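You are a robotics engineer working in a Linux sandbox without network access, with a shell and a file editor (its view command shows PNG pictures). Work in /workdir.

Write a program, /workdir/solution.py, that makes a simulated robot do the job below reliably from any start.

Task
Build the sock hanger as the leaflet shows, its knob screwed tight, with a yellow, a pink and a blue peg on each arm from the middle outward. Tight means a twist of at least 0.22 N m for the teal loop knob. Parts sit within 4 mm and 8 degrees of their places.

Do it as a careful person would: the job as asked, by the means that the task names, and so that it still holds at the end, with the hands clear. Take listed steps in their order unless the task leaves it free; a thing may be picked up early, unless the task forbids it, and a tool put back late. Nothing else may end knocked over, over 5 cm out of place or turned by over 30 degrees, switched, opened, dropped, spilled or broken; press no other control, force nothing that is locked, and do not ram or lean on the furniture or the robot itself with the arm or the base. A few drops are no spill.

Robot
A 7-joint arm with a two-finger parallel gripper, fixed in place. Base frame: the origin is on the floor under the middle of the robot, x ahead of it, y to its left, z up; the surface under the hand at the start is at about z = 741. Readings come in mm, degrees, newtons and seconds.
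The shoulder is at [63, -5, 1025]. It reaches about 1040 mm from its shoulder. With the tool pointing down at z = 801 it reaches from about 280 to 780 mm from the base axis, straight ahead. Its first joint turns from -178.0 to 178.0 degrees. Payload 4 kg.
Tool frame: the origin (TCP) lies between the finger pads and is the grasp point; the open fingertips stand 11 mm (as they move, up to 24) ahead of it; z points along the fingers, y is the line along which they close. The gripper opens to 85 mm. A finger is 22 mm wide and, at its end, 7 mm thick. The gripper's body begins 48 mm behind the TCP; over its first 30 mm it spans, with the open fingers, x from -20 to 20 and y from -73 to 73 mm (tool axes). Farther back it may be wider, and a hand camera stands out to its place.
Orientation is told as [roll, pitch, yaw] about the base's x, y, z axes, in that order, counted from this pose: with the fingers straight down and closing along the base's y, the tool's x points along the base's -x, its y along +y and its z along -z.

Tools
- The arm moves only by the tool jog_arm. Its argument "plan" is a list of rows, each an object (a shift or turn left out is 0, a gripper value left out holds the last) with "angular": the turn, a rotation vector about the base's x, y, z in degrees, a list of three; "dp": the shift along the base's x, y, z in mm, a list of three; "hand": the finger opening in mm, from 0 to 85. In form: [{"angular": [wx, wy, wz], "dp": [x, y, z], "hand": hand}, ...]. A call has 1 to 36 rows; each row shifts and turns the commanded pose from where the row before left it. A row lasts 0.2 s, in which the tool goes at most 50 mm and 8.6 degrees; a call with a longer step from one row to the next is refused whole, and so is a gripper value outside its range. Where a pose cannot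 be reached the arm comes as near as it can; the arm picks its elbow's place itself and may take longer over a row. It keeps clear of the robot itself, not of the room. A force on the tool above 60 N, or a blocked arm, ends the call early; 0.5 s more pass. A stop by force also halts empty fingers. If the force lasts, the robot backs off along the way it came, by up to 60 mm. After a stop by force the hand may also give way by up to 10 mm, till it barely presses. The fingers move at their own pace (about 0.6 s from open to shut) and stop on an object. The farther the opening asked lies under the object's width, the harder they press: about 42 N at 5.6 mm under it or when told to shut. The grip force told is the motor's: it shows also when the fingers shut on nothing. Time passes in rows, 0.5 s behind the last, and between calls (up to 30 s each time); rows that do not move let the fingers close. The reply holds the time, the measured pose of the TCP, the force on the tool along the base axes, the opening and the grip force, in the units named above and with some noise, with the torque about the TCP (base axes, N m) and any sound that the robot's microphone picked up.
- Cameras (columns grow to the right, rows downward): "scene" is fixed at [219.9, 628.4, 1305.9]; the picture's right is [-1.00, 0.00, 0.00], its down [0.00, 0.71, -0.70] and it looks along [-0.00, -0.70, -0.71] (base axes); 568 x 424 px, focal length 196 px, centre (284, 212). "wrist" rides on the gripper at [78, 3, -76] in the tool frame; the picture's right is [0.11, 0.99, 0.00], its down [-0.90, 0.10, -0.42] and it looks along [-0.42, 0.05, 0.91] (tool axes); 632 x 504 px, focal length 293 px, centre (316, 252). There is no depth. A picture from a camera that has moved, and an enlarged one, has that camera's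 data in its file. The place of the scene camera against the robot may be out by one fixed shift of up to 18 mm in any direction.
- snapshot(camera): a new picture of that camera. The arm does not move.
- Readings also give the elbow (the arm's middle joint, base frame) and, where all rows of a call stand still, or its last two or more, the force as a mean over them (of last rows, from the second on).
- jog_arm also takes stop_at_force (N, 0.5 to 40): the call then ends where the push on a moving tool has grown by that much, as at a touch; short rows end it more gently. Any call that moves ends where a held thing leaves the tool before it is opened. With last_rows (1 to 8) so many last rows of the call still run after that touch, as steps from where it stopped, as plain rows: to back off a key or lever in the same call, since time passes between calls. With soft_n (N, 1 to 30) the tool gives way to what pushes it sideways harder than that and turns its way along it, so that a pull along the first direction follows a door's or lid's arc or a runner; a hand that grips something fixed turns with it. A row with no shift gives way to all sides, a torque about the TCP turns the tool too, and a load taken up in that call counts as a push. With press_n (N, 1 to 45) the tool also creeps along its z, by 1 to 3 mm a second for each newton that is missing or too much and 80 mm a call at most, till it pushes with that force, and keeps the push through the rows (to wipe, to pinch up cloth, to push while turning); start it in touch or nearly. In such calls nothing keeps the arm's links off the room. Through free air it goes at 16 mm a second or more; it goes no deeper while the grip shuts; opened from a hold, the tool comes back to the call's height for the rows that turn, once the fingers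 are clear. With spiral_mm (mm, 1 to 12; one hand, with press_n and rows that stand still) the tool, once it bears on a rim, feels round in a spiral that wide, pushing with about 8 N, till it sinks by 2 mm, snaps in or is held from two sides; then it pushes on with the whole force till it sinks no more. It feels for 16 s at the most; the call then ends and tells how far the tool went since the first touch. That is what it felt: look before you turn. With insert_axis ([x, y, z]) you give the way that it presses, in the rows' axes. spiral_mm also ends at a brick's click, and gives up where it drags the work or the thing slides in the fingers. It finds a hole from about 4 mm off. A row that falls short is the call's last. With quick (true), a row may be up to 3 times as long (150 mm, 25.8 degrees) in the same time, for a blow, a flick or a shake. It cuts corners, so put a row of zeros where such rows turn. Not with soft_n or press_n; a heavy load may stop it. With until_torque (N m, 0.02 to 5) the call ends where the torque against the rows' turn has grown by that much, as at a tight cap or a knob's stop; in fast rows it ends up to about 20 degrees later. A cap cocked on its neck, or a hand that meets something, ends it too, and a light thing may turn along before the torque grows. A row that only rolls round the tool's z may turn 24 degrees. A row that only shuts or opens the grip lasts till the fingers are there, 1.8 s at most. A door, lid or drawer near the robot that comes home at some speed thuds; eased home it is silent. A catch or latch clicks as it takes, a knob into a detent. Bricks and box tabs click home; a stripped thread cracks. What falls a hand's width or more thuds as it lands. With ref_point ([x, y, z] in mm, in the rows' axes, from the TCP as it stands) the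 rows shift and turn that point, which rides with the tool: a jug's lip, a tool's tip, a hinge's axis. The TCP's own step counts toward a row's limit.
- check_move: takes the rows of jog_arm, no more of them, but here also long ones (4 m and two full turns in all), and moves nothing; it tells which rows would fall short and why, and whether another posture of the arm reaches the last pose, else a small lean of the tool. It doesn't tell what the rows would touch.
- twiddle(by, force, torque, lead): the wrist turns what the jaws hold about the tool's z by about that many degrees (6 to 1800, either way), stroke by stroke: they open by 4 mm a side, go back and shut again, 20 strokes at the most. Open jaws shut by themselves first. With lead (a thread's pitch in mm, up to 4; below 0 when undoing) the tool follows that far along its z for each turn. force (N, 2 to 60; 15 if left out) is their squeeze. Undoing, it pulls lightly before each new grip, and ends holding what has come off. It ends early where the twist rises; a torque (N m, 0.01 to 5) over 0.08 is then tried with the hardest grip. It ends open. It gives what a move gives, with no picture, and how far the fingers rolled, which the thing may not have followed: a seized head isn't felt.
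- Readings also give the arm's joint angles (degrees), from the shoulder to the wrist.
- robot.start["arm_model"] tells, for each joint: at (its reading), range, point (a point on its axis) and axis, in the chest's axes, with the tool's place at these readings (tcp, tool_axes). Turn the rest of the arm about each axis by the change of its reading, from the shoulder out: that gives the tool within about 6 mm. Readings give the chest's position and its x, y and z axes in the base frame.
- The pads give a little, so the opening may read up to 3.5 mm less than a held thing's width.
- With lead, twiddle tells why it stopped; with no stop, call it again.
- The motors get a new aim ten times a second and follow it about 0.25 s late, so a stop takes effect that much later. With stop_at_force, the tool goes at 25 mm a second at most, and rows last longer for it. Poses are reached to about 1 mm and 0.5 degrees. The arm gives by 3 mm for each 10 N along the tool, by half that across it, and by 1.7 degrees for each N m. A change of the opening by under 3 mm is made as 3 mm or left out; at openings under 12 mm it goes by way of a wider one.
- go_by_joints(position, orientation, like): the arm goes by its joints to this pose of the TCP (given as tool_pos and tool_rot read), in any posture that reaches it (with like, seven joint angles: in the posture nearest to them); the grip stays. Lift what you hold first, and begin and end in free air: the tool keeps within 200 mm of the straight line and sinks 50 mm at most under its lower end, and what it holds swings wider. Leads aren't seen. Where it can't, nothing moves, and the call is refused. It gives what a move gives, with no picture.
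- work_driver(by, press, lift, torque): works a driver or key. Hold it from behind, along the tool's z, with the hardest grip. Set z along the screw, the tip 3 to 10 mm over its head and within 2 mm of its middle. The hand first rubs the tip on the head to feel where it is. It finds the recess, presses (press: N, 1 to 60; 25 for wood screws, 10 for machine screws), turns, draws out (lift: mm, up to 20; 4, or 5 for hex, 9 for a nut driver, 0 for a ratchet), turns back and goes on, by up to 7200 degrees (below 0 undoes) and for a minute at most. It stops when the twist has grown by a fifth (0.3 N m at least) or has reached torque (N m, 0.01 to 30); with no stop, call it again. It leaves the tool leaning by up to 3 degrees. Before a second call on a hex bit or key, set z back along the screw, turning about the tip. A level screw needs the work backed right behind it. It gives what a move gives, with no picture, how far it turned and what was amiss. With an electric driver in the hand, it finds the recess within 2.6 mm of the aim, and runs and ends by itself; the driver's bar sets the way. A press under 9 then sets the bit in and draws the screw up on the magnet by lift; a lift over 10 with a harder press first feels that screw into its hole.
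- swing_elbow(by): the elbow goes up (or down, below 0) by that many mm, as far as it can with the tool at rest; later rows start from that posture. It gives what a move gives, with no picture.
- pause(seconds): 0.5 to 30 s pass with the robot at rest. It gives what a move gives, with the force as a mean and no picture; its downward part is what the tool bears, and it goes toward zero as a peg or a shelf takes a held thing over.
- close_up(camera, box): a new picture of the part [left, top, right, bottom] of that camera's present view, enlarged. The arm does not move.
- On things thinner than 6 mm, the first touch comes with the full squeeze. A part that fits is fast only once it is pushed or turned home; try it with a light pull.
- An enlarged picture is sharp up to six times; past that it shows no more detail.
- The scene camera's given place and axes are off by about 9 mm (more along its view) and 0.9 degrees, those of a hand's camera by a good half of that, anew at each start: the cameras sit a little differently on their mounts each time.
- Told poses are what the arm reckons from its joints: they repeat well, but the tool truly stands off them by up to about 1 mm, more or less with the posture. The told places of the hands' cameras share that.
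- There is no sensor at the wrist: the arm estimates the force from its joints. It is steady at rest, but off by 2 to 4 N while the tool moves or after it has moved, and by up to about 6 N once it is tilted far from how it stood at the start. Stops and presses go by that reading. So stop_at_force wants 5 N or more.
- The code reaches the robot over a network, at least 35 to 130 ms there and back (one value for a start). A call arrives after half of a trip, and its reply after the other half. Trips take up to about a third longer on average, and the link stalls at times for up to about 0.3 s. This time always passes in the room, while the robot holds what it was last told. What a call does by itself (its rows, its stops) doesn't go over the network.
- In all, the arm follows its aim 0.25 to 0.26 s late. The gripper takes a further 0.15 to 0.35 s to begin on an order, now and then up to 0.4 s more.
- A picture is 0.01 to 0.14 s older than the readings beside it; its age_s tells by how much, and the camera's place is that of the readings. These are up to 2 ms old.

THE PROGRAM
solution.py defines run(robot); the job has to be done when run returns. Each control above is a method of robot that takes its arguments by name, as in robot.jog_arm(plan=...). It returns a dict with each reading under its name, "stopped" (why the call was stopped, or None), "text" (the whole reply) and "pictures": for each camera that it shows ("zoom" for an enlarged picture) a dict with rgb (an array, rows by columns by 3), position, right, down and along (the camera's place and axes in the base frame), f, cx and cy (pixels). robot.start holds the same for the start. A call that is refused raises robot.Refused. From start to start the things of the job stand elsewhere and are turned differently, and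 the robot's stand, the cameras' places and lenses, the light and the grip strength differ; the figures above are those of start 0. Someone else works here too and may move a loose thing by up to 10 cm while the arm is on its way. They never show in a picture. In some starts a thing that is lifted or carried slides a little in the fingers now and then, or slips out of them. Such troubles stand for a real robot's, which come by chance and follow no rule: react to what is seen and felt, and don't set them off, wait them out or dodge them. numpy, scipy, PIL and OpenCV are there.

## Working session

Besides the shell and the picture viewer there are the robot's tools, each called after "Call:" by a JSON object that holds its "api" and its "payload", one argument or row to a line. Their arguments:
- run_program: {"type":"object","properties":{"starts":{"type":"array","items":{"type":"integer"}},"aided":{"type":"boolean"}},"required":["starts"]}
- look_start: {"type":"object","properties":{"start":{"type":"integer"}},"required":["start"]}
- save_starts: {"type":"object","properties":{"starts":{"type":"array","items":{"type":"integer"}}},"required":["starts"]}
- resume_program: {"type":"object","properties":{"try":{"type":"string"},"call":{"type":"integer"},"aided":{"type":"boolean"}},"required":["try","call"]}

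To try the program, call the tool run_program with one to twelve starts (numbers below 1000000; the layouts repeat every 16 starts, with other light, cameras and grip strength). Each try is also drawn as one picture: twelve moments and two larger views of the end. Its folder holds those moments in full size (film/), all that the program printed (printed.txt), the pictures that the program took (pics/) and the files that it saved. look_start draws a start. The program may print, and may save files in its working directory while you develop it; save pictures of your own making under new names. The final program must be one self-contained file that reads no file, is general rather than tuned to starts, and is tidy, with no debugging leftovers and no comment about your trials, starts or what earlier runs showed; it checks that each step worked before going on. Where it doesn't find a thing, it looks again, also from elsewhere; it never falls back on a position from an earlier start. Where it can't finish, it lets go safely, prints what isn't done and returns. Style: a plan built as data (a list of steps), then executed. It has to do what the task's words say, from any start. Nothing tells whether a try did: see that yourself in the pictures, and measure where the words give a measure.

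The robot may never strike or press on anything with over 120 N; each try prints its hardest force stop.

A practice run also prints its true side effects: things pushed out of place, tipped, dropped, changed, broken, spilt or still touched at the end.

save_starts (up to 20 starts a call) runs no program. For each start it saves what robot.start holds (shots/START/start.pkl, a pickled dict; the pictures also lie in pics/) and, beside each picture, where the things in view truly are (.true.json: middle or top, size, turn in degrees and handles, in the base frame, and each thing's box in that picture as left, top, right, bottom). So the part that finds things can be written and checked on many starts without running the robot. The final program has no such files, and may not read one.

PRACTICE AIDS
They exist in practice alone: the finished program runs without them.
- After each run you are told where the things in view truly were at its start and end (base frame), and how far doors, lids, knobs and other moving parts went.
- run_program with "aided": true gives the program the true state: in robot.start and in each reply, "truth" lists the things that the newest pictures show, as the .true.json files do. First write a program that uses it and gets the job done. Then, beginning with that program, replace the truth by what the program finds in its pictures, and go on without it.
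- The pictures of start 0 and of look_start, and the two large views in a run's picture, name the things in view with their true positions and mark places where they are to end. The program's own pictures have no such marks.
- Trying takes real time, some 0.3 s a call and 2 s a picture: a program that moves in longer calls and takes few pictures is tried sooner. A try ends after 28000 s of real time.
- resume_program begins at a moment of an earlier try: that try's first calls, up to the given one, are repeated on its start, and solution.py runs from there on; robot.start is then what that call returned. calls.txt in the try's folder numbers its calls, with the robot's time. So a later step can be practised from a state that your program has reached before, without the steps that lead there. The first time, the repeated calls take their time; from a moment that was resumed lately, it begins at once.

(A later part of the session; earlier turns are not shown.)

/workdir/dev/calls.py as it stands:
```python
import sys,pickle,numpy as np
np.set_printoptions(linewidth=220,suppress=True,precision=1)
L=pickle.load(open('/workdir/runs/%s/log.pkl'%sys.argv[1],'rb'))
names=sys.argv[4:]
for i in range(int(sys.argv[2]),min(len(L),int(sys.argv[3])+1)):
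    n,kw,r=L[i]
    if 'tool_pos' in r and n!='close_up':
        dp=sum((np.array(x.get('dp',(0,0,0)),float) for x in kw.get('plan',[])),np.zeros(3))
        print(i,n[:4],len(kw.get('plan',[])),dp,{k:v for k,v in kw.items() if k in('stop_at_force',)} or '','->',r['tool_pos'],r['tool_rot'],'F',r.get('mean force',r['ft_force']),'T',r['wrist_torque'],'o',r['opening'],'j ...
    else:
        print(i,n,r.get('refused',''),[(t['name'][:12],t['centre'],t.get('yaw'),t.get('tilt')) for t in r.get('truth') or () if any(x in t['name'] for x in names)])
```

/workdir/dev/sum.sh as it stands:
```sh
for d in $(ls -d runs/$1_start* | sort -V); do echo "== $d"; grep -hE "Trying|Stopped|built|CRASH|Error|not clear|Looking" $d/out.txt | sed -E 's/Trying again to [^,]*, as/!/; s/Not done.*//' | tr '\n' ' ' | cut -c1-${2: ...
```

Call:
{"api": "run_program", "payload": {
  "starts": [46,52,56,57,58,59,60,61,62,63,64,65]
}}

```text
start 46: the program ran to its end; ended at 1766 s after 901 calls; force stops 0; side effects: none; picture: runs/028_start46/film.png
truly, at the start (base frame, mm): sock hanger stand middle [489.0, 359.0, 835.0], turned 83.0 degrees; teal hanger arm middle [459.0, 733.0, 751.0], turned 160.0 degrees; teal hanger arm middle [474.0, 652.0, 770.0], turned -6.0 degrees; teal hanger arm middle [456.0, 603.0, 770.0], turned -4.0 degrees; teal hanger arm middle [465.0, 548.0, 770.0], turned -18.0 degrees; white hub cover middle [610.0, 663.0, 761.0], turned 39.0 degrees; teal loop knob middle [591.0, 574.0, 771.0], turned -115.0 degrees; yellow hanging peg middle [613.0, -11.0, 788.0], turned 98.0 degrees; yellow hanging peg middle [461.0, -79.0, 788.0], turned -77.0 degrees; yellow hanging peg middle [528.0, 25.0, 788.0], turned 98.0 degrees; yellow hanging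 peg middle [601.0, 82.0, 788.0], turned 98.0 degrees; pink hanging peg middle [448.0, 14.0, 788.0], turned 98.0 degrees; pink hanging peg middle [620.0, -58.0, 788.0], turned 98.0 degrees; pink hanging peg middle [454.0, -33.0, 788.0], turned 106.0 degrees; pink hanging peg middle [521.0, 72.0, 788.0], turned 107.0 degrees; blue hanging peg middle [540.0, -69.0, 788.0], turned -91.0 degrees
truly, at the end (base frame, mm): sock hanger stand middle [488.0, 359.0, 835.0], turned 83.0 degrees; teal hanger arm middle [559.0, 413.0, 890.0], turned 38.0 degrees; teal hanger arm middle [543.0, 288.0, 890.0], turned -53.0 degrees; teal hanger arm middle [418.0, 304.0, 890.0], turned -142.0 degrees; teal hanger arm middle [435.0, 430.0, 890.0], turned 127.0 degrees; white hub cover middle [488.0, 360.0, 912.0], turned 73.0 degrees; teal loop knob middle [488.0, 359.0, 938.0], turned 144.0 degrees; yellow hanging peg middle [433.0, 315.0, 890.0], turned -142.0 degrees; yellow hanging peg middle [545.0, 403.0, 889.0], turned -143.0 degrees; yellow hanging peg middle [445.0, 415.0, 890.0], turned 126.0 degrees; yellow hanging peg middle [532.0, 302.0, 889.0], turned 126.0 degrees; pink hanging peg middle [403.0, 292.0, 890.0], turned -143.0 degrees; pink hanging peg middle [575.0, 425.0, 890.0], turned -142.0 degrees; pink hanging peg middle [423.0, 445.0, 890.0], turned 126.0 degrees; pink hanging peg middle [554.0, 272.0, 890.0], turned 128.0 degrees; blue hanging peg middle [374.0, 269.0, 890.0], turned 38.0 degrees

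start 52: the program ran to its end; ended at 1636 s after 960 calls; force stops 0; side effects: none; picture: runs/028_start52/film.png
truly, at the start (base frame, mm): sock hanger stand middle [628.0, 326.0, 848.0], turned 115.0 degrees; teal hanger arm middle [595.0, 648.0, 780.0], turned 0.0 degrees; teal hanger arm middle [588.0, 601.0, 780.0], turned -6.0 degrees; teal hanger arm middle [590.0, 539.0, 780.0], turned 0.0 degrees; teal hanger arm middle [579.0, 486.0, 780.0], turned -2.0 degrees; white hub cover middle [732.0, 597.0, 771.0], turned -101.0 degrees; teal loop knob middle [729.0, 496.0, 782.0], turned -85.0 degrees; yellow hanging peg middle [696.0, -48.0, 799.0], turned 84.0 degrees; yellow hanging peg middle [526.0, -78.0, 799.0], turned -106.0 degrees; yellow hanging peg middle [619.0, 9.0, 799.0], turned 84.0 degrees; yellow hanging peg middle [706.0, 48.0, 799.0], turned 87.0 degrees; pink hanging peg middle [536.0, 19.0, 799.0], turned 84.0 degrees; pink hanging peg middle [690.0, -97.0, 799.0], turned 84.0 degrees; pink hanging peg middle [531.0, -30.0, 799.0], turned 84.0 degrees; pink hanging peg middle [624.0, 58.0, 799.0], turned -105.0 degrees; blue hanging peg middle [608.0, -87.0, 799.0], turned -99.0 degrees
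truly, at the end (base frame, mm): sock hanger stand middle [622.0, 309.0, 848.0], turned 94.0 degrees; teal hanger arm middle [561.0, 240.0, 905.0], turned -132.0 degrees; teal hanger arm middle [692.0, 250.0, 905.0], turned -40.0 degrees; teal hanger arm middle [681.0, 379.0, 905.0], turned 50.0 degrees; teal hanger arm middle [551.0, 368.0, 905.0], turned 140.0 degrees; white hub cover middle [622.0, 308.0, 927.0], turned -171.0 degrees; teal loop knob middle [622.0, 309.0, 954.0], turned 77.0 degrees; yellow hanging peg middle [678.0, 261.0, 904.0], turned 140.0 degrees; yellow hanging peg middle [567.0, 356.0, 904.0], turned -40.0 degrees; yellow hanging peg middle [574.0, 253.0, 904.0], turned -132.0 degrees; yellow hanging peg middle [670.0, 364.0, 904.0], turned -130.0 degrees; pink hanging peg middle [548.0, 225.0, 904.0], turned -131.0 degrees; pink hanging peg middle [695.0, 395.0, 904.0], turned 50.0 degrees; pink hanging peg middle [536.0, 381.0, 904.0], turned 140.0 degrees; pink hanging peg middle [708.0, 237.0, 904.0], turned -40.0 degrees; blue hanging peg middle [523.0, 196.0, 904.0], turned 48.0 degrees

start 56: the program ran to its end; ended at 714 s after 307 calls; force stops 0; side effects: none; picture: runs/028_start56/film.png
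truly, at the start (base frame, mm): sock hanger stand middle [514.0, 283.0, 849.0], turned -147.0 degrees; teal hanger arm middle [522.0, 666.0, 779.0], turned -8.0 degrees; teal hanger arm middle [532.0, 609.0, 781.0], turned 4.0 degrees; teal hanger arm middle [513.0, 553.0, 781.0], turned -8.0 degrees; teal hanger arm middle [511.0, 498.0, 781.0], turned -18.0 degrees; white hub cover middle [674.0, 608.0, 771.0], turned -95.0 degrees; teal loop knob middle [667.0, 511.0, 782.0], turned -80.0 degrees; yellow hanging peg middle [561.0, -86.0, 800.0], turned 97.0 degrees; yellow hanging peg middle [390.0, -130.0, 800.0], turned 83.0 degrees; yellow hanging peg middle [478.0, -34.0, 800.0], turned -94.0 degrees; yellow hanging peg middle [564.0, 13.0, 800.0], turned -98.0 degrees; pink hanging peg middle [393.0, -31.0, 800.0], turned 97.0 degrees; pink hanging peg middle [559.0, -136.0, 800.0], turned -97.0 degrees; pink hanging peg middle [391.0, -80.0, 800.0], turned 94.0 degrees; pink hanging peg middle [479.0, 16.0, 800.0], turned 88.0 degrees; blue hanging peg middle [474.0, -133.0, 800.0], turned 98.0 degrees
truly, at the end (base frame, mm): sock hanger stand middle [514.0, 283.0, 849.0], turned -147.0 degrees; teal hanger arm middle [513.0, 664.0, 768.0], turned -45.0 degrees; teal hanger arm middle [534.0, 375.0, 906.0], turned 78.0 degrees; teal hanger arm middle [541.0, 132.0, 762.0], turned -160.0 degrees; teal hanger arm middle [422.0, 303.0, 906.0], turned 168.0 degrees; white hub cover middle [673.0, 607.0, 771.0], turned -95.0 degrees; teal loop knob middle [667.0, 511.0, 782.0], turned -79.0 degrees; yellow hanging peg middle [561.0, -86.0, 800.0], turned 97.0 degrees; yellow hanging peg middle [390.0, -130.0, 800.0], turned 83.0 degrees; yellow hanging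 peg middle [478.0, -34.0, 800.0], turned -94.0 degrees; yellow hanging peg middle [564.0, 13.0, 800.0], turned -98.0 degrees; pink hanging peg middle [393.0, -31.0, 800.0], turned 97.0 degrees; pink hanging peg middle [559.0, -136.0, 800.0], turned -97.0 degrees; pink hanging peg middle [391.0, -80.0, 800.0], turned 94.0 degrees; pink hanging peg middle [479.0, 16.0, 800.0], turned 88.0 degrees; blue hanging peg middle [474.0, -133.0, 800.0], turned 98.0 degrees

start 57: the program ran to its end; ended at 1433 s after 781 calls; force stops 0; side effects: none; picture: runs/028_start57/film.png
truly, at the start (base frame, mm): sock hanger stand middle [545.0, 180.0, 829.0], turned 30.0 degrees; teal hanger arm middle [582.0, 606.0, 745.0], turned -10.0 degrees; teal hanger arm middle [541.0, 536.0, 762.0], turned -6.0 degrees; teal hanger arm middle [526.0, 482.0, 762.0], turned -17.0 degrees; teal hanger arm middle [522.0, 403.0, 757.0], turned 1.0 degrees; white hub cover middle [680.0, 510.0, 753.0], turned 0.0 degrees; teal loop knob middle [661.0, 411.0, 763.0], turned 48.0 degrees; yellow hanging peg middle [729.0, -46.0, 780.0], turned 97.0 degrees; yellow hanging peg middle [585.0, -139.0, 780.0], turned -65.0 degrees; yellow hanging peg middle [636.0, -23.0, 780.0], turned -83.0 degrees; yellow hanging peg middle [701.0, 47.0, 780.0], turned 105.0 degrees; pink hanging peg middle [557.0, -46.0, 780.0], turned 97.0 degrees; pink hanging peg middle [742.0, -92.0, 780.0], turned 106.0 degrees; pink hanging peg middle [571.0, -92.0, 780.0], turned -71.0 degrees; pink hanging peg middle [623.0, 24.0, 780.0], turned 106.0 degrees; blue hanging peg middle [664.0, -116.0, 780.0], turned 106.0 degrees
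truly, at the end (base frame, mm): sock hanger stand middle [545.0, 180.0, 829.0], turned 30.0 degrees; teal hanger arm middle [634.0, 158.0, 886.0], turned -14.0 degrees; teal hanger arm middle [457.0, 203.0, 886.0], turned 165.0 degrees; teal hanger arm middle [569.0, 268.0, 886.0], turned 75.0 degrees; teal hanger arm middle [522.0, 92.0, 886.0], turned -105.0 degrees; white hub cover middle [545.0, 180.0, 907.0], turned -112.0 degrees; teal loop knob middle [545.0, 180.0, 934.0], turned 98.0 degrees; yellow hanging peg middle [526.0, 110.0, 885.0], turned 75.0 degrees; yellow hanging peg middle [564.0, 250.0, 885.0], turned -105.0 degrees; yellow hanging peg middle [476.0, 198.0, 885.0], turned -16.0 degrees; yellow hanging peg middle [616.0, 163.0, 885.0], turned -15.0 degrees; pink hanging peg middle [516.0, 73.0, 885.0], turned 75.0 degrees; pink hanging peg middle [654.0, 153.0, 885.0], turned -15.0 degrees; pink hanging peg middle [438.0, 208.0, 885.0], turned -15.0 degrees; pink hanging peg middle [573.0, 288.0, 885.0], turned 75.0 degrees; blue hanging peg middle [401.0, 218.0, 885.0], turned 165.0 degrees

start 58: the program ran to its end; ended at 3425 s after 1737 calls; force stops 0; side effects: none; picture: runs/028_start58/film.png
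truly, at the start (base frame, mm): sock hanger stand middle [611.0, 243.0, 834.0], turned -148.0 degrees; teal hanger arm middle [507.0, 657.0, 751.0], turned 144.0 degrees; teal hanger arm middle [538.0, 550.0, 770.0], turned -4.0 degrees; teal hanger arm middle [542.0, 493.0, 770.0], turned 0.0 degrees; teal hanger arm middle [530.0, 446.0, 770.0], turned -4.0 degrees; white hub cover middle [680.0, 559.0, 761.0], turned -54.0 degrees; teal loop knob middle [666.0, 441.0, 765.0], turned -148.0 degrees; yellow hanging peg middle [655.0, -97.0, 787.0], turned 80.0 degrees; yellow hanging peg middle [497.0, -144.0, 787.0], turned 90.0 degrees; yellow hanging peg middle [575.0, -50.0, 787.0], turned -80.0 degrees; yellow hanging peg middle [654.0, -4.0, 787.0], turned 90.0 degrees; pink hanging peg middle [496.0, -51.0, 787.0], turned 90.0 degrees; pink hanging peg middle [655.0, -143.0, 787.0], turned -100.0 degrees; pink hanging peg middle [497.0, -97.0, 787.0], turned -94.0 degrees; pink hanging peg middle [575.0, -4.0, 787.0], turned -93.0 degrees; blue hanging peg middle [576.0, -143.0, 787.0], turned 86.0 degrees
truly, at the end (base frame, mm): sock hanger stand middle [611.0, 244.0, 834.0], turned -169.0 degrees; teal hanger arm middle [662.0, 316.0, 888.0], turned 55.0 degrees; teal hanger arm middle [539.0, 294.0, 888.0], turned 146.0 degrees; teal hanger arm middle [562.0, 173.0, 888.0], turned -125.0 degrees; white hub cover middle [611.0, 244.0, 909.0], turned 2.0 degrees; teal loop knob middle [611.0, 244.0, 935.0], turned 173.0 degrees; yellow hanging peg middle [652.0, 301.0, 888.0], turned -125.0 degrees; yellow hanging peg middle [554.0, 283.0, 888.0], turned 146.0 degrees; yellow hanging peg middle [572.0, 188.0, 888.0], turned -125.0 degrees; pink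 hanging peg middle [523.0, 305.0, 888.0], turned 146.0 degrees; pink hanging peg middle [673.0, 333.0, 888.0], turned -125.0 degrees; pink hanging peg middle [701.0, 185.0, 888.0], turned -34.0 degrees; pink hanging peg middle [550.0, 158.0, 888.0], turned -125.0 degrees; blue hanging peg middle [492.0, 324.0, 888.0], turned 146.0 degrees; blue hanging peg middle [694.0, 364.0, 888.0], turned 56.0 degrees; blue hanging peg middle [529.0, 127.0, 888.0], turned 55.0 degrees
solution.py:2052: UserWarning: Gimbal lock detected. Setting third angle to zero since it is not possible to uniquely determine all angles.
  note("set down", move.goal.frame)  #D
solution.py:1893: UserWarning: Gimbal lock detected. Setting third angle to zero since it is not possible to uniquely determine all angles.
  note("take", part.kind, part.frame, "grip", grip.frame, grip.width, grip.cost, self.planner.play(part, grip))  #D

start 59: the program ran to its end; ended at 1452 s after 783 calls; force stops 0; side effects: none; picture: runs/028_start59/film.png
truly, at the start (base frame, mm): sock hanger stand middle [462.0, 345.0, 841.0], turned 47.0 degrees; teal hanger arm middle [483.0, 744.0, 752.0], turned 105.0 degrees; teal hanger arm middle [520.0, 644.0, 772.0], turned 19.0 degrees; teal hanger arm middle [521.0, 589.0, 772.0], turned 19.0 degrees; teal hanger arm middle [546.0, 529.0, 772.0], turned 22.0 degrees; white hub cover middle [660.0, 694.0, 762.0], turned 61.0 degrees; teal loop knob middle [675.0, 558.0, 767.0], turned -164.0 degrees; yellow hanging peg middle [607.0, -38.0, 791.0], turned 80.0 degrees; yellow hanging peg middle [430.0, -32.0, 791.0], turned -102.0 degrees; yellow hanging peg middle [542.0, 36.0, 791.0], turned 72.0 degrees; yellow hanging peg middle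 [638.0, 57.0, 791.0], turned 72.0 degrees; pink hanging peg middle [461.0, 63.0, 791.0], turned -117.0 degrees; pink hanging peg middle [591.0, -85.0, 791.0], turned 62.0 degrees; pink hanging peg middle [445.0, 16.0, 791.0], turned 81.0 degrees; pink hanging peg middle [557.0, 84.0, 791.0], turned 72.0 degrees; blue hanging peg middle [510.0, -59.0, 791.0], turned -115.0 degrees
truly, at the end (base frame, mm): sock hanger stand middle [462.0, 346.0, 841.0], turned 45.0 degrees; teal hanger arm middle [368.0, 346.0, 899.0], turned 180.0 degrees; teal hanger arm middle [462.0, 440.0, 900.0], turned 90.0 degrees; teal hanger arm middle [556.0, 345.0, 899.0], turned 0.0 degrees; teal hanger arm middle [461.0, 252.0, 900.0], turned -91.0 degrees; white hub cover middle [461.0, 346.0, 922.0], turned 92.0 degrees; teal loop knob middle [462.0, 345.0, 950.0], turned -138.0 degrees; yellow hanging peg middle [386.0, 347.0, 899.0], turned 179.0 degrees; yellow hanging peg middle [537.0, 346.0, 898.0], turned 179.0 degrees; yellow hanging peg middle [462.0, 421.0, 899.0], turned 89.0 degrees; yellow hanging peg middle [460.0, 271.0, 899.0], turned 90.0 degrees; pink hanging peg middle [462.0, 461.0, 899.0], turned -91.0 degrees; pink hanging peg middle [460.0, 231.0, 899.0], turned 90.0 degrees; pink hanging peg middle [577.0, 345.0, 898.0], turned -1.0 degrees; pink hanging peg middle [347.0, 346.0, 899.0], turned 179.0 degrees; blue hanging peg middle [460.0, 191.0, 899.0], turned -91.0 degrees
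solution.py:2052: UserWarning: Gimbal lock detected. Setting third angle to zero since it is not possible to uniquely determine all angles.
  note("set down", move.goal.frame)  #D

start 60: the program ran to its end; ended at 1456 s after 794 calls; force stops 0; side effects: none; picture: runs/028_start60/film.png
truly, at the start (base frame, mm): sock hanger stand middle [699.0, 152.0, 841.0], turned -106.0 degrees; teal hanger arm middle [567.0, 481.0, 773.0], turned 26.0 degrees; teal hanger arm middle [623.0, 435.0, 775.0], turned 3.0 degrees; teal hanger arm middle [627.0, 382.0, 775.0], turned 3.0 degrees; teal hanger arm middle [630.0, 329.0, 775.0], turned 3.0 degrees; white hub cover middle [765.0, 464.0, 766.0], turned -56.0 degrees; teal loop knob middle [673.0, 259.0, 761.0], turned 46.0 degrees; yellow hanging peg middle [681.0, -173.0, 793.0], turned -105.0 degrees; yellow hanging peg middle [515.0, -201.0, 793.0], turned 83.0 degrees; yellow hanging peg middle [606.0, -117.0, 793.0], turned 83.0 degrees; yellow hanging peg middle [692.0, -79.0, 793.0], turned 83.0 degrees; pink hanging peg middle [527.0, -107.0, 793.0], turned 85.0 degrees; pink hanging peg middle [675.0, -220.0, 793.0], turned 83.0 degrees; pink hanging peg middle [521.0, -154.0, 793.0], turned 83.0 degrees; pink hanging peg middle [612.0, -70.0, 793.0], turned -96.0 degrees; blue hanging peg middle [595.0, -211.0, 793.0], turned 83.0 degrees
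truly, at the end (base frame, mm): sock hanger stand middle [699.0, 153.0, 841.0], turned -108.0 degrees; teal hanger arm middle [659.0, 233.0, 896.0], turned 117.0 degrees; teal hanger arm middle [779.0, 193.0, 896.0], turned 27.0 degrees; teal hanger arm middle [619.0, 112.0, 896.0], turned -153.0 degrees; teal hanger arm middle [739.0, 73.0, 896.0], turned -63.0 degrees; white hub cover middle [699.0, 153.0, 918.0], turned -161.0 degrees; teal loop knob middle [699.0, 153.0, 944.0], turned 39.0 degrees; yellow hanging peg middle [730.0, 88.0, 895.0], turned -64.0 degrees; yellow hanging peg middle [635.0, 120.0, 895.0], turned -153.0 degrees; yellow hanging peg middle [667.0, 216.0, 895.0], turned 117.0 degrees; yellow hanging peg middle [763.0, 185.0, 895.0], turned -153.0 degrees; pink hanging peg middle [650.0, 250.0, 895.0], turned 116.0 degrees; pink hanging peg middle [797.0, 202.0, 895.0], turned -153.0 degrees; pink hanging peg middle [602.0, 103.0, 896.0], turned -153.0 degrees; pink hanging peg middle [747.0, 54.0, 895.0], turned -64.0 degrees; blue hanging peg middle [632.0, 283.0, 895.0], turned 117.0 degrees
solution.py:1893: UserWarning: Gimbal lock detected. Setting third angle to zero since it is not possible to uniquely determine all angles.
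  note("take", part.kind, part.frame, "grip", grip.frame, grip.width, grip.cost, self.planner.play(part, grip))  #D

start 61: the program ran to its end; ended at 1363 s after 724 calls; force stops 0; side effects: none; picture: runs/028_start61/film.png
truly, at the start (base frame, mm): sock hanger stand middle [618.0, 322.0, 844.0], turned -144.0 degrees; teal hanger arm middle [500.0, 687.0, 779.0], turned 7.0 degrees; teal hanger arm middle [512.0, 647.0, 779.0], turned 9.0 degrees; teal hanger arm middle [512.0, 583.0, 779.0], turned 7.0 degrees; teal hanger arm middle [525.0, 525.0, 779.0], turned 20.0 degrees; white hub cover middle [645.0, 673.0, 770.0], turned 26.0 degrees; teal loop knob middle [668.0, 579.0, 780.0], turned 6.0 degrees; yellow hanging peg middle [731.0, 56.0, 797.0], turned 99.0 degrees; yellow hanging peg middle [580.0, -16.0, 797.0], turned 99.0 degrees; yellow hanging peg middle [644.0, 90.0, 797.0], turned 99.0 degrees; yellow hanging peg middle [715.0, 149.0, 797.0], turned -74.0 degrees; pink hanging peg middle [565.0, 77.0, 797.0], turned 108.0 degrees; pink hanging peg middle [738.0, 10.0, 797.0], turned 95.0 degrees; pink hanging peg middle [573.0, 30.0, 797.0], turned 99.0 degrees; pink hanging peg middle [636.0, 136.0, 797.0], turned -73.0 degrees; blue hanging peg middle [659.0, -3.0, 797.0], turned -77.0 degrees
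truly, at the end (base frame, mm): sock hanger stand middle [618.0, 323.0, 844.0], turned -145.0 degrees; teal hanger arm middle [602.0, 235.0, 900.0], turned -100.0 degrees; teal hanger arm middle [705.0, 307.0, 899.0], turned -10.0 degrees; teal hanger arm middle [530.0, 337.0, 900.0], turned 170.0 degrees; teal hanger arm middle [633.0, 410.0, 900.0], turned 80.0 degrees; white hub cover middle [618.0, 322.0, 921.0], turned -87.0 degrees; teal loop knob middle [618.0, 323.0, 947.0], turned -87.0 degrees; yellow hanging peg middle [687.0, 310.0, 899.0], turned 170.0 degrees; yellow hanging peg middle [605.0, 254.0, 899.0], turned 80.0 degrees; yellow hanging peg middle [630.0, 393.0, 899.0], turned 80.0 degrees; yellow hanging peg middle [548.0, 334.0, 899.0], turned -9.0 degrees; pink hanging peg middle [637.0, 430.0, 899.0], turned -100.0 degrees; pink hanging peg middle [725.0, 304.0, 899.0], turned 170.0 degrees; pink hanging peg middle [599.0, 216.0, 899.0], turned 80.0 degrees; pink hanging peg middle [511.0, 341.0, 899.0], turned -9.0 degrees; blue hanging peg middle [473.0, 347.0, 899.0], turned -10.0 degrees

start 62: the program ran to its end; ended at 1371 s after 757 calls; force stops 0; side effects: none; picture: runs/028_start62/film.png
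truly, at the start (base frame, mm): sock hanger stand middle [489.0, 359.0, 835.0], turned 83.0 degrees; teal hanger arm middle [459.0, 733.0, 751.0], turned 160.0 degrees; teal hanger arm middle [474.0, 652.0, 770.0], turned -6.0 degrees; teal hanger arm middle [456.0, 603.0, 770.0], turned -4.0 degrees; teal hanger arm middle [465.0, 548.0, 770.0], turned -18.0 degrees; white hub cover middle [610.0, 663.0, 761.0], turned 39.0 degrees; teal loop knob middle [591.0, 574.0, 771.0], turned -115.0 degrees; yellow hanging peg middle [613.0, -11.0, 788.0], turned 98.0 degrees; yellow hanging peg middle [461.0, -79.0, 788.0], turned -77.0 degrees; yellow hanging peg middle [528.0, 25.0, 788.0], turned 98.0 degrees; yellow hanging peg middle [601.0, 82.0, 788.0], turned 98.0 degrees; pink hanging peg middle [448.0, 14.0, 788.0], turned 98.0 degrees; pink hanging peg middle [620.0, -58.0, 788.0], turned 98.0 degrees; pink hanging peg middle [454.0, -33.0, 788.0], turned 106.0 degrees; pink hanging peg middle [521.0, 72.0, 788.0], turned 107.0 degrees; blue hanging peg middle [540.0, -69.0, 788.0], turned -91.0 degrees
truly, at the end (base frame, mm): sock hanger stand middle [488.0, 359.0, 835.0], turned 81.0 degrees; teal hanger arm middle [560.0, 411.0, 890.0], turned 36.0 degrees; teal hanger arm middle [540.0, 287.0, 890.0], turned -55.0 degrees; teal hanger arm middle [416.0, 307.0, 890.0], turned -144.0 degrees; teal hanger arm middle [436.0, 432.0, 890.0], turned 125.0 degrees; white hub cover middle [489.0, 360.0, 912.0], turned -71.0 degrees; teal loop knob middle [488.0, 359.0, 938.0], turned -166.0 degrees; yellow hanging peg middle [432.0, 317.0, 890.0], turned -144.0 degrees; yellow hanging peg middle [545.0, 401.0, 890.0], turned -144.0 degrees; yellow hanging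 peg middle [447.0, 417.0, 889.0], turned 125.0 degrees; yellow hanging peg middle [529.0, 301.0, 890.0], turned 126.0 degrees; pink hanging peg middle [401.0, 295.0, 890.0], turned -144.0 degrees; pink hanging peg middle [577.0, 422.0, 889.0], turned -144.0 degrees; pink hanging peg middle [425.0, 448.0, 889.0], turned 127.0 degrees; pink hanging peg middle [550.0, 271.0, 890.0], turned 125.0 degrees; blue hanging peg middle [371.0, 273.0, 890.0], turned 36.0 degrees

start 63: the program ran to its end; ended at 1601 s after 909 calls; force stops 0; side effects: none; picture: runs/028_start63/film.png
truly, at the start (base frame, mm): sock hanger stand middle [637.0, 309.0, 838.0], turned 83.0 degrees; teal hanger arm middle [558.0, 668.0, 770.0], turned -21.0 degrees; teal hanger arm middle [540.0, 618.0, 770.0], turned -12.0 degrees; teal hanger arm middle [549.0, 557.0, 770.0], turned -11.0 degrees; teal hanger arm middle [532.0, 512.0, 770.0], turned -4.0 degrees; white hub cover middle [694.0, 627.0, 761.0], turned -167.0 degrees; teal loop knob middle [680.0, 517.0, 771.0], turned 83.0 degrees; yellow hanging peg middle [719.0, -63.0, 789.0], turned 80.0 degrees; yellow hanging peg middle [546.0, -83.0, 789.0], turned 80.0 degrees; yellow hanging peg middle [645.0, 0.0, 789.0], turned -109.0 degrees; yellow hanging peg middle [736.0, 34.0, 789.0], turned 80.0 degrees; pink hanging peg middle [563.0, 14.0, 789.0], turned 80.0 degrees; pink hanging peg middle [711.0, -111.0, 789.0], turned 75.0 degrees; pink hanging peg middle [555.0, -35.0, 789.0], turned 80.0 degrees; pink hanging peg middle [654.0, 48.0, 789.0], turned -104.0 degrees; blue hanging peg middle [629.0, -97.0, 789.0], turned -109.0 degrees
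truly, at the end (base frame, mm): sock hanger stand middle [636.0, 307.0, 838.0], turned 74.0 degrees; teal hanger arm middle [556.0, 261.0, 896.0], turned -150.0 degrees; teal hanger arm middle [717.0, 352.0, 896.0], turned 29.0 degrees; teal hanger arm middle [592.0, 388.0, 896.0], turned 118.0 degrees; teal hanger arm middle [682.0, 226.0, 896.0], turned -60.0 degrees; white hub cover middle [635.0, 308.0, 918.0], turned 100.0 degrees; teal loop knob middle [636.0, 307.0, 945.0], turned -118.0 degrees; yellow hanging peg middle [672.0, 243.0, 895.0], turned 119.0 degrees; yellow hanging peg middle [573.0, 270.0, 895.0], turned -151.0 degrees; yellow hanging peg middle [600.0, 372.0, 895.0], turned -61.0 degrees; yellow hanging peg middle [700.0, 343.0, 895.0], turned 29.0 degrees; pink hanging peg middle [735.0, 362.0, 895.0], turned -151.0 degrees; pink hanging peg middle [691.0, 209.0, 895.0], turned 119.0 degrees; pink hanging peg middle [539.0, 251.0, 895.0], turned -151.0 degrees; pink hanging peg middle [582.0, 406.0, 895.0], turned -62.0 degrees; blue hanging peg middle [564.0, 440.0, 895.0], turned -62.0 degrees

start 64: the program ran to its end; ended at 1282 s after 735 calls; force stops 0; side effects: none; picture: runs/028_start64/film.png
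truly, at the start (base frame, mm): sock hanger stand middle [478.0, 185.0, 838.0], turned -121.0 degrees; teal hanger arm middle [538.0, 578.0, 772.0], turned 1.0 degrees; teal hanger arm middle [517.0, 518.0, 772.0], turned -13.0 degrees; teal hanger arm middle [515.0, 463.0, 772.0], turned 0.0 degrees; teal hanger arm middle [493.0, 413.0, 772.0], turned -13.0 degrees; white hub cover middle [664.0, 506.0, 763.0], turned 47.0 degrees; teal loop knob middle [637.0, 412.0, 773.0], turned 55.0 degrees; yellow hanging peg middle [563.0, -141.0, 790.0], turned 71.0 degrees; yellow hanging peg middle [392.0, -140.0, 790.0], turned -116.0 degrees; yellow hanging peg middle [499.0, -71.0, 790.0], turned 73.0 degrees; yellow hanging peg middle [591.0, -49.0, 790.0], turned 73.0 degrees; pink hanging peg middle [420.0, -47.0, 790.0], turned -103.0 degrees; pink hanging peg middle [549.0, -187.0, 790.0], turned 73.0 degrees; pink hanging peg middle [406.0, -94.0, 790.0], turned 66.0 degrees; pink hanging peg middle [513.0, -25.0, 790.0], turned 73.0 degrees; blue hanging peg middle [470.0, -163.0, 790.0], turned 74.0 degrees
truly, at the end (base frame, mm): sock hanger stand middle [477.0, 185.0, 838.0], turned -128.0 degrees; teal hanger arm middle [466.0, 275.0, 895.0], turned 97.0 degrees; teal hanger arm middle [388.0, 175.0, 895.0], turned -173.0 degrees; teal hanger arm middle [490.0, 95.0, 895.0], turned -82.0 degrees; teal hanger arm middle [568.0, 197.0, 895.0], turned 7.0 degrees; white hub cover middle [478.0, 184.0, 917.0], turned -109.0 degrees; teal loop knob middle [477.0, 185.0, 943.0], turned -111.0 degrees; yellow hanging peg middle [469.0, 256.0, 894.0], turned 97.0 degrees; yellow hanging peg middle [488.0, 113.0, 894.0], turned -82.0 degrees; yellow hanging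 peg middle [406.0, 177.0, 894.0], turned 7.0 degrees; yellow hanging peg middle [550.0, 194.0, 894.0], turned -172.0 degrees; pink hanging peg middle [463.0, 295.0, 894.0], turned -83.0 degrees; pink hanging peg middle [588.0, 199.0, 894.0], turned -173.0 degrees; pink hanging peg middle [368.0, 173.0, 894.0], turned 7.0 degrees; pink hanging peg middle [492.0, 75.0, 894.0], turned 97.0 degrees; blue hanging peg middle [498.0, 38.0, 894.0], turned 98.0 degrees

start 65: the program ran to its end; ended at 787 s after 378 calls; force stops 0; side effects: none; picture: runs/028_start65/film.png
truly, at the start (base frame, mm): sock hanger stand middle [524.0, 89.0, 847.0], turned 6.0 degrees; teal hanger arm middle [533.0, 582.0, 778.0], turned -14.0 degrees; teal hanger arm middle [524.0, 522.0, 778.0], turned 2.0 degrees; teal hanger arm middle [526.0, 458.0, 778.0], turned -3.0 degrees; teal hanger arm middle [515.0, 407.0, 776.0], turned -5.0 degrees; white hub cover middle [681.0, 526.0, 769.0], turned 37.0 degrees; teal loop knob middle [647.0, 432.0, 773.0], turned 109.0 degrees; yellow hanging peg middle [662.0, -212.0, 797.0], turned 79.0 degrees; yellow hanging peg middle [486.0, -228.0, 797.0], turned 79.0 degrees; yellow hanging peg middle [589.0, -147.0, 797.0], turned -93.0 degrees; yellow hanging peg middle [682.0, -115.0, 797.0], turned 79.0 degrees; pink hanging peg middle [506.0, -130.0, 797.0], turned 79.0 degrees; pink hanging peg middle [653.0, -261.0, 797.0], turned 79.0 degrees; pink hanging peg middle [496.0, -179.0, 797.0], turned 79.0 degrees; pink hanging peg middle [599.0, -98.0, 797.0], turned -99.0 degrees; blue hanging peg middle [569.0, -245.0, 797.0], turned 79.0 degrees
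truly, at the end (base frame, mm): sock hanger stand middle [524.0, 89.0, 847.0], turned 6.0 degrees; teal hanger arm middle [583.0, 161.0, 904.0], turned 51.0 degrees; teal hanger arm middle [451.0, 148.0, 904.0], turned 141.0 degrees; teal hanger arm middle [548.0, 405.0, 802.0], turned -3.0 degrees; teal hanger arm middle [464.0, 16.0, 904.0], turned -129.0 degrees; white hub cover middle [698.0, 501.0, 769.0], turned 31.0 degrees; teal loop knob middle [654.0, 410.0, 773.0], turned -167.0 degrees; yellow hanging peg middle [662.0, -212.0, 797.0], turned 79.0 degrees; yellow hanging peg middle [486.0, -228.0, 797.0], turned 79.0 degrees; yellow hanging peg middle [589.0, -147.0, 797.0], turned -93.0 degrees; yellow hanging peg middle [682.0, -115.0, 797.0], turned 79.0 degrees; pink hanging peg middle [506.0, -130.0, 797.0], turned 79.0 degrees; pink hanging peg middle [653.0, -261.0, 797.0], turned 79.0 degrees; pink hanging peg middle [496.0, -179.0, 797.0], turned 79.0 degrees; blue hanging peg middle [569.0, -245.0, 797.0], turned 79.0 degrees; blue hanging peg middle [672.0, -163.0, 797.0], turned 79.0 degrees
```

```bash
cd /workdir && sh dev/sum.sh 028 900; grep -h twists runs/028_start*/out.txt | cut -c1-140
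```

```text
== runs/028_start46
[165] ! the fingers did not get the arm. [199] ! the arm does not lie as expected. [233] ! the arm does not lie as expected. [351] ! the knob does not lie as expected. [899] The hanger is built. 

== runs/028_start52
[808] ! the blue peg slipped out of the fingers. [958] The hanger is built. 

== runs/028_start56
[126] ! the fingers did not get the arm. [212] ! the fingers did not get the arm. [274] ! the arm is out of the hand's reach. [284] ! the arm is out of the hand's reach. [294] ! the arm is out of the hand's reach. [304] Stopped, as the arm is out of the hand's reach.  

== runs/028_start57
[160] ! one arm is missing. [779] The hanger is built. 

== runs/028_start58
[199] ! the arm slipped out of the fingers. [530] ! the pink peg slipped out of the fingers. [744] ! the pink peg slipped out of the fingers. [836] ! the blue peg slipped out of the fingers. [1187] ! one blue peg is missing. [1295] ! one blue peg is missing. [1402] ! one blue peg is missing. [1510] ! one blue peg is missing. [1619] ! one blue peg is missing. [1734] Stopped, as one blue peg is missing.  

== runs/028_start59
[781] The hanger is built. 

== runs/028_start60
[791] The hanger is built. 

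== runs/028_start61
[722] The hanger is built. 

== runs/028_start62
[755] The hanger is built. 

== runs/028_start63
[907] The hanger is built. 

== runs/028_start64
[732] The hanger is built. 

== runs/028_start65
[128] ! the arm sits askew in the fingers. [151] ! the arm does not lie as expected. [216] ! the fingers did not get the arm. [246] ! the fingers did not get the arm. [276] ! the fingers did not get the arm. [309] ! the fingers did not get the arm. [342] ! the fingers did not get the arm. [375] Stopped, as the fingers did not get the arm.  

[456] twists [0.05 0.2  0.4  0.39] 31.10
[409] twists [ 0.14  0.05 -0.08  0.08  0.16  0.07  0.1   0.33  0.27  0.14 -0.07  0.01] 10.00
[438] twists by loop [0.49 0.35] 19.60
[332] twists [0.35 0.38] 29.40
[368] twists [0.26 0.43 0.42] 43.70
[330] twists [0.15 0.16 0.28 0.45] 37.00
[302] twists [0.33 0.36 0.39] 21.10
[326] twists by loop [0.48 0.34] 20.40
[273] twists [0.39 0.4 ] 33.50
[286] twists [0.14 0.41 0.37] 38.60
[407] twists [0.02 0.14 0.07 0.13 0.11 0.05 0.06 0.05 0.08 0.16 0.29 0.41] 31.30
[432] twists by loop [0.48 0.44] 30.30
[271] twists [0.12 0.44 0.55] 44.30
```

```bash
cd /workdir && awk -F'[][]' '$2>=40' runs/028_start56/out.txt | grep -vE "entered|righted|track|host" | cut -c1-170 | head -120
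```

```text
[41] rack [476.5 -50.3 758.7  -0.    0.1 178.1] 0.41 10
[41] tint blue peg 1.26
[41] tint pink peg 10.27
[41] tint yellow peg 0.00
[47] stock arm [452.7 674.2 788.8  -0.4   3.4  -8.1] 1.00
[47] stock arm [444.3 519.5 786.7  -1.    0.1 -18.5] 1.00
[47] stock arm [461.9 603.4 786.3   0.3   0.1   4.1] 0.99
[47] stock arm [443.3 562.9 786.5   2.2   0.2  -8.4] 0.98
[47] stock cover [672.5 606.6 767.    0.3  -0.9  -0.7] 0.98
[47] stock knob [666.1 510.9 758.7  -0.4  -0.3 -79.7] 1.00
[47] scale 103.02 table 749.40 fix [ -4.2  -5.1 -12.3   0.1  -0.1  -0.1]
[47] SAVED arm
[47] take arm [461.9 603.4 786.3   0.3   0.1   4.1] grip [ 11.4   0.   26.8 180.   12.  180. ] 25.86 0.07 2.50
[52]   by joints [60.3, 51.6, -0.3, 16.5, 10.2, 96.9, 125.4] [ 60.4   51.59   0.    16.39   9.73  96.99 125.42] None
[55]   seen [ 0.2  0.8 -0.1 -0.6 -0.1 -0.1] 1.00
[60]   shut 26.00 [ 0.   0.3 -0.1  0.6  0.   0.1] [-0.62  1.26 -0.68]
[66]   by joints [30.6, 28.4, 1.7, 53.7, -9.4, 89.5, -132.0] [  29.9    28.5     0.     53.63   -8.47   89.35 -132.73] None
[68]   hanger [-0.4  0.1 -0.   0.  -0.  -0. ] 0.97
[70]   held [ 0.7  0.2  0.1  0.1  0.  -0.2] 0.99 26.00 
[72]   held [ 0.1 -0.  -0.1  0.  -0.   0. ] 0.99 26.00 
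[78]   held [ 0.2 -0.  -0.1  0.  -0.   0. ] 1.00 26.00 
[78]   down 1 [ 0.4  0.4  1.   0.1 -0.2 -0.1] [ 0.06  0.27 -1.1 ]
[81]   sighting arm 1 [ 1.3 -0.4 -0.3  0.   2.2 -0. ] 0.98
[81] SAVED arm
[81] take arm [444.3 519.5 786.7  -1.    0.1 -18.5] grip [ 60.    0.   20.5 180.    0.  180. ] 25.86 1.00 7
[87]   by joints [48.2, 51.4, -3.7, 14.6, 3.5, 115.3, 112.4] [ 48.74  50.46   0.    16.39   0.28 114.09 112.9 ] None
[89]   hanger [ 0.8  0.  -0.   0.   0.  -0.2] 0.93
[91]   seen [ 0.   0.6 -0.6  0.7 -0.1  0. ] 1.00
[96]   shut 26.00 [-0.4  0.2 -0.3  0.  -0.1  0.2] [ 0.04 -0.57  0.5 ]
[100]   hanger [ 0.  -0.2 -0.   0.   0.   0. ] 0.93
[102]   held [-0.1  0.1  0.2  0.4 -0.  -0.1] 1.00 25.60 
[104]   held [-0. -0.  0. -0.  0. -0.] 0.99 25.60 
[110]   held [ 0.1  0.  -0.1  0.   0.  -0. ] 0.99 25.60 
[110]   down 1 [ 0.5 -0.4  0.6  0.  -0.1 -0.1] [-0.03 -1.92  1.06]
[113]   sighting arm 2 [ 0.5 -0.3 -0.3 -0.   2.  -0.1] 1.00
[113] SAVED arm
[113] take arm [443.3 562.9 786.5   2.2   0.2  -8.4] grip [ 14.   0.  25. 180.   0. 180.] 25.86 0.00 10
[117]   hanger [-0.1 -0.4  0.   0.  -0.  -0.1] 1.00
[119]   seen [-0.   0.1 -0.3 -2.3 -0.1 -0.1] 0.99
[124]   shut 0.00 [-0.1 -0.  -0.4  0.2 -0.1  0.1] [-0.99  0.02 -0.14]
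[126] Trying again to set the four arms into the hub, as the fingers did not get the arm.
[129]   hanger [ 0.4 -0.1  0.   0.   0.  -0.4] 0.99
[133]   sighting arm 3 [-0.4  0.5  0.1 -0.1  0.2 -0.6] 0.00
[133]   sighting arm 4 [ 0.8  0.1  0.8  0.3  0.6 -1. ] 0.00
[140] stock arm [457.8 651.2 798.5 179.8   0.2 -28.3] 0.99
[140] stock arm [463.7 705.3 797.4  -7.9  14.7 -36.4] 0.86
[164] SAVED arm
[164] take arm [ 458.2  651.3  798.4 -179.5    0.1  -28.4] grip [ -0.    7.4 -36.    0.  -35.   90. ] 13.91 1.60 10
[169]   by joints [58.1, 28.7, 1.6, 72.3, -6.1, 35.6, -171.6] [  57.28   28.78    0.     72.17   -4.38   35.72 -172.99] None
[172]   seen [-0.5 -0.2  0.6 -0.4 -0.  -0.2] 0.95
[177]   shut 14.00 [-0.1  0.1 -0.7 -0.1  0.4 -0.1] [ 0.05 -1.51  3.69]
[178] set down [ 604.4  162.6  762.8   90.     0.  -158.4]
[183]   by joints [-9.6, 55.5, -0.2, 30.7, -52.2, 117.5, 106.0] [ -9.45  55.46   0.    31.02 -52.54 117.22 105.88] None
[186]   held [-0.1 -0.1  0.  -0.2  0.1 -0. ] 1.00 14.00 
[197] SAVED arm
[197] take arm [464.1 705.5 797.8  -7.9  14.6 -36.5] grip [ 100.7  -14.1   18.7 -145.4  -16.7  -11.2] 25.86 5.25 5
[202]   by joints [56.9, 53.1, 3.5, 14.3, 4.8, 89.5, -98.4] [ 56.54  52.22   0.    16.39   7.93  88.07 -99.21] None
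[205]   seen [ 0.2  0.6 -1.3 -0.  -0.2 -0.1] 1.00
[210]   shut 12.00 [-0.8 -3.  -2.6  0.1 -0.   0.8] [-1.77  2.23  1.78]
[212] Trying again to set the four arms into the hub, as the fingers did not get the arm.
[215]   hanger [-0.2 -0.  -0.   0.  -0.  -0.1] 1.00
[219]   sighting arm 3 [-0.8  3.3  0.7 -0.4  0.4 -2.1] 0.00
[219]   sighting arm 4 [-0.2 -0.7  1.  -0.1  0.9  0.7] 0.00
[234] stock arm [468.7 716.9 760.6 -96.6  -0.9 -45.6] 0.58
[258] stock arm [466.2 710.  791.7 -87.2  -0.3 -45.4] 0.55
[274] stock arm [ 602.9  163.7  770.3  -91.4    3.7 -163.9] 0.62
[274] SAVED arm
[274] Trying again to set the four arms into the hub, as the arm is out of the hand's reach.
[277]   hanger [ 0.1  1.1  0.   0.  -0.  -0.1] 0.97
[284] SAVED arm
[284] Trying again to set the four arms into the hub, as the arm is out of the hand's reach.
[287]   hanger [-0.1 -0.4  0.   0.   0.  -0.2] 0.95
[294] SAVED arm
[294] Trying again to set the four arms into the hub, as the arm is out of the hand's reach.
[297]   hanger [-0.5 -0.5  0.   0.   0.   0.2] 0.97
[304] SAVED arm
[304] Stopped, as the arm is out of the hand's reach. Not done: set the four arms into the hub; lay the cover on the arms; set the knob on the stud; screw the knob tight;
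```

```bash
cd /workdir/dev && cat pics.py | head -20; python3 calls.py 028_start56 117 127 | cut -c1-220; python3 pics.py 028_start56 3 520 119 138 140 205 226 228; grep -n "close_up" ../runs/028_start56/calls.txt | awk -F'[: ]+' '{printf "%s ", $2}' | cut -c1-600
```

```text
from dv import *
L=Log('/workdir/runs/'+sys.argv[1]); ims=[]
for a in sys.argv[4:]:
    i=min(L.pics,key=lambda k:abs(k-int(a))); im=cv2.imread(L.files[i]); cv2.putText(im,str(i),(5,25),0,.8,(0,255,255),2); ims.append(im)
mont(ims,int(sys.argv[2]),'/tmp/m.png',int(sys.argv[3]))
117 close_up  []
118 jog_ 8 [  12.1   17.7 -160.4]  -> [456.5, 558.2, 866.6] [1.9, 0.3, -8.5] F [-0.32, -0.6, 1.11] T [0.1, -0.17, -0.02] o 45.6 j [ 52  61  -6  39   5  78 115]  
119 close_up  []
120 jog_ 3 [  0.7   3.  -23.4]  -> [457.4, 560.7, 843.8] [-0.1, -0.3, -8.2] F [0.04, -0.48, -0.43] T [0.2, -0.2, 0.06] o 45.6 j [ 53  64  -6  36   6  80 115]  
121 jog_ 5 [ -0.2   0.4 -14.6] {'stop_at_force': 7.0} -> [457.1, 561.5, 828.7] [-0.2, 0.2, -8.5] F [-0.18, 0.75, 0.83] T [-0.07, -0.17, 0.03] o 45.6 j [ 53  65  -6  36   6  79 115]  
122 jog_ 5 [  0.1  -0.4 -13.5] {'stop_at_force': 7.0} -> [456.8, 561.0, 815.0] [-0.2, 0.2, -8.5] F [-0.74, -1.85, 0.21] T [0.33, -0.18, 0.05] o 45.6 j [ 54  66  -4  38   4  77 116]  
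123 jog_ 3 [ 0.4  0.1 -3.8] {'stop_at_force': 7.0} -> [457.7, 560.5, 811.4] [-0.2, 0.2, -8.5] F [-1.76, -0.17, 0.04] T [0.0, -0.33, 0.02] o 45.6 j [ 53  66  -4  38   4  76 116]  
124 jog_ 3 [0. 0. 0.]  -> [457.3, 561.0, 811.6] [-0.4, -0.1, -8.6] F [-0.99, 0.02, -0.14] T [-0.01, -0.18, 0.03] o 0.0 j [ 54  66  -4  38   4  76 115]  
125 jog_ 3 [0. 0. 0.]  -> [457.3, 561.0, 811.6] [-0.4, -0.1, -8.6] F [-0.84, -0.01, -0.17] T [0.0, -0.21, 0.03] o 36.0 j [ 54  66  -4  38   4  76 115]  
126 jog_ 6 [-0.   0.4 55. ]  -> [457.2, 561.9, 866.3] [-0.4, -0.1, -8.5] F [-0.37, 1.3, 0.02] T [-0.12, -0.17, -0.11] o 36.0 j [ 54  64  -4  32   4  84 116]  
127 jog_ 8 [ -0.    0.  160.9]  -> [457.6, 561.4, 1027.2] [7.1, -3.4, -8.8] F [-0.24, -0.61, -0.12] T [0.22, -0.12, 0.06] o 36.0 j [ 53  53  -5  27   4  92 116]  
4 6 8 10 12 14 17 24 27 31 35 38 41 44 47 55 68 70 72 78 81 89 91 100 102 104 110 113 117 119 129 131 133 136 140 144 148 152 156 160 164 172 186 193 197 205 215 217 219 222 226 230 234 238 242 246 250 254 258 262 266 270 274 277 280 284 287 290 294 297 300 304 
```

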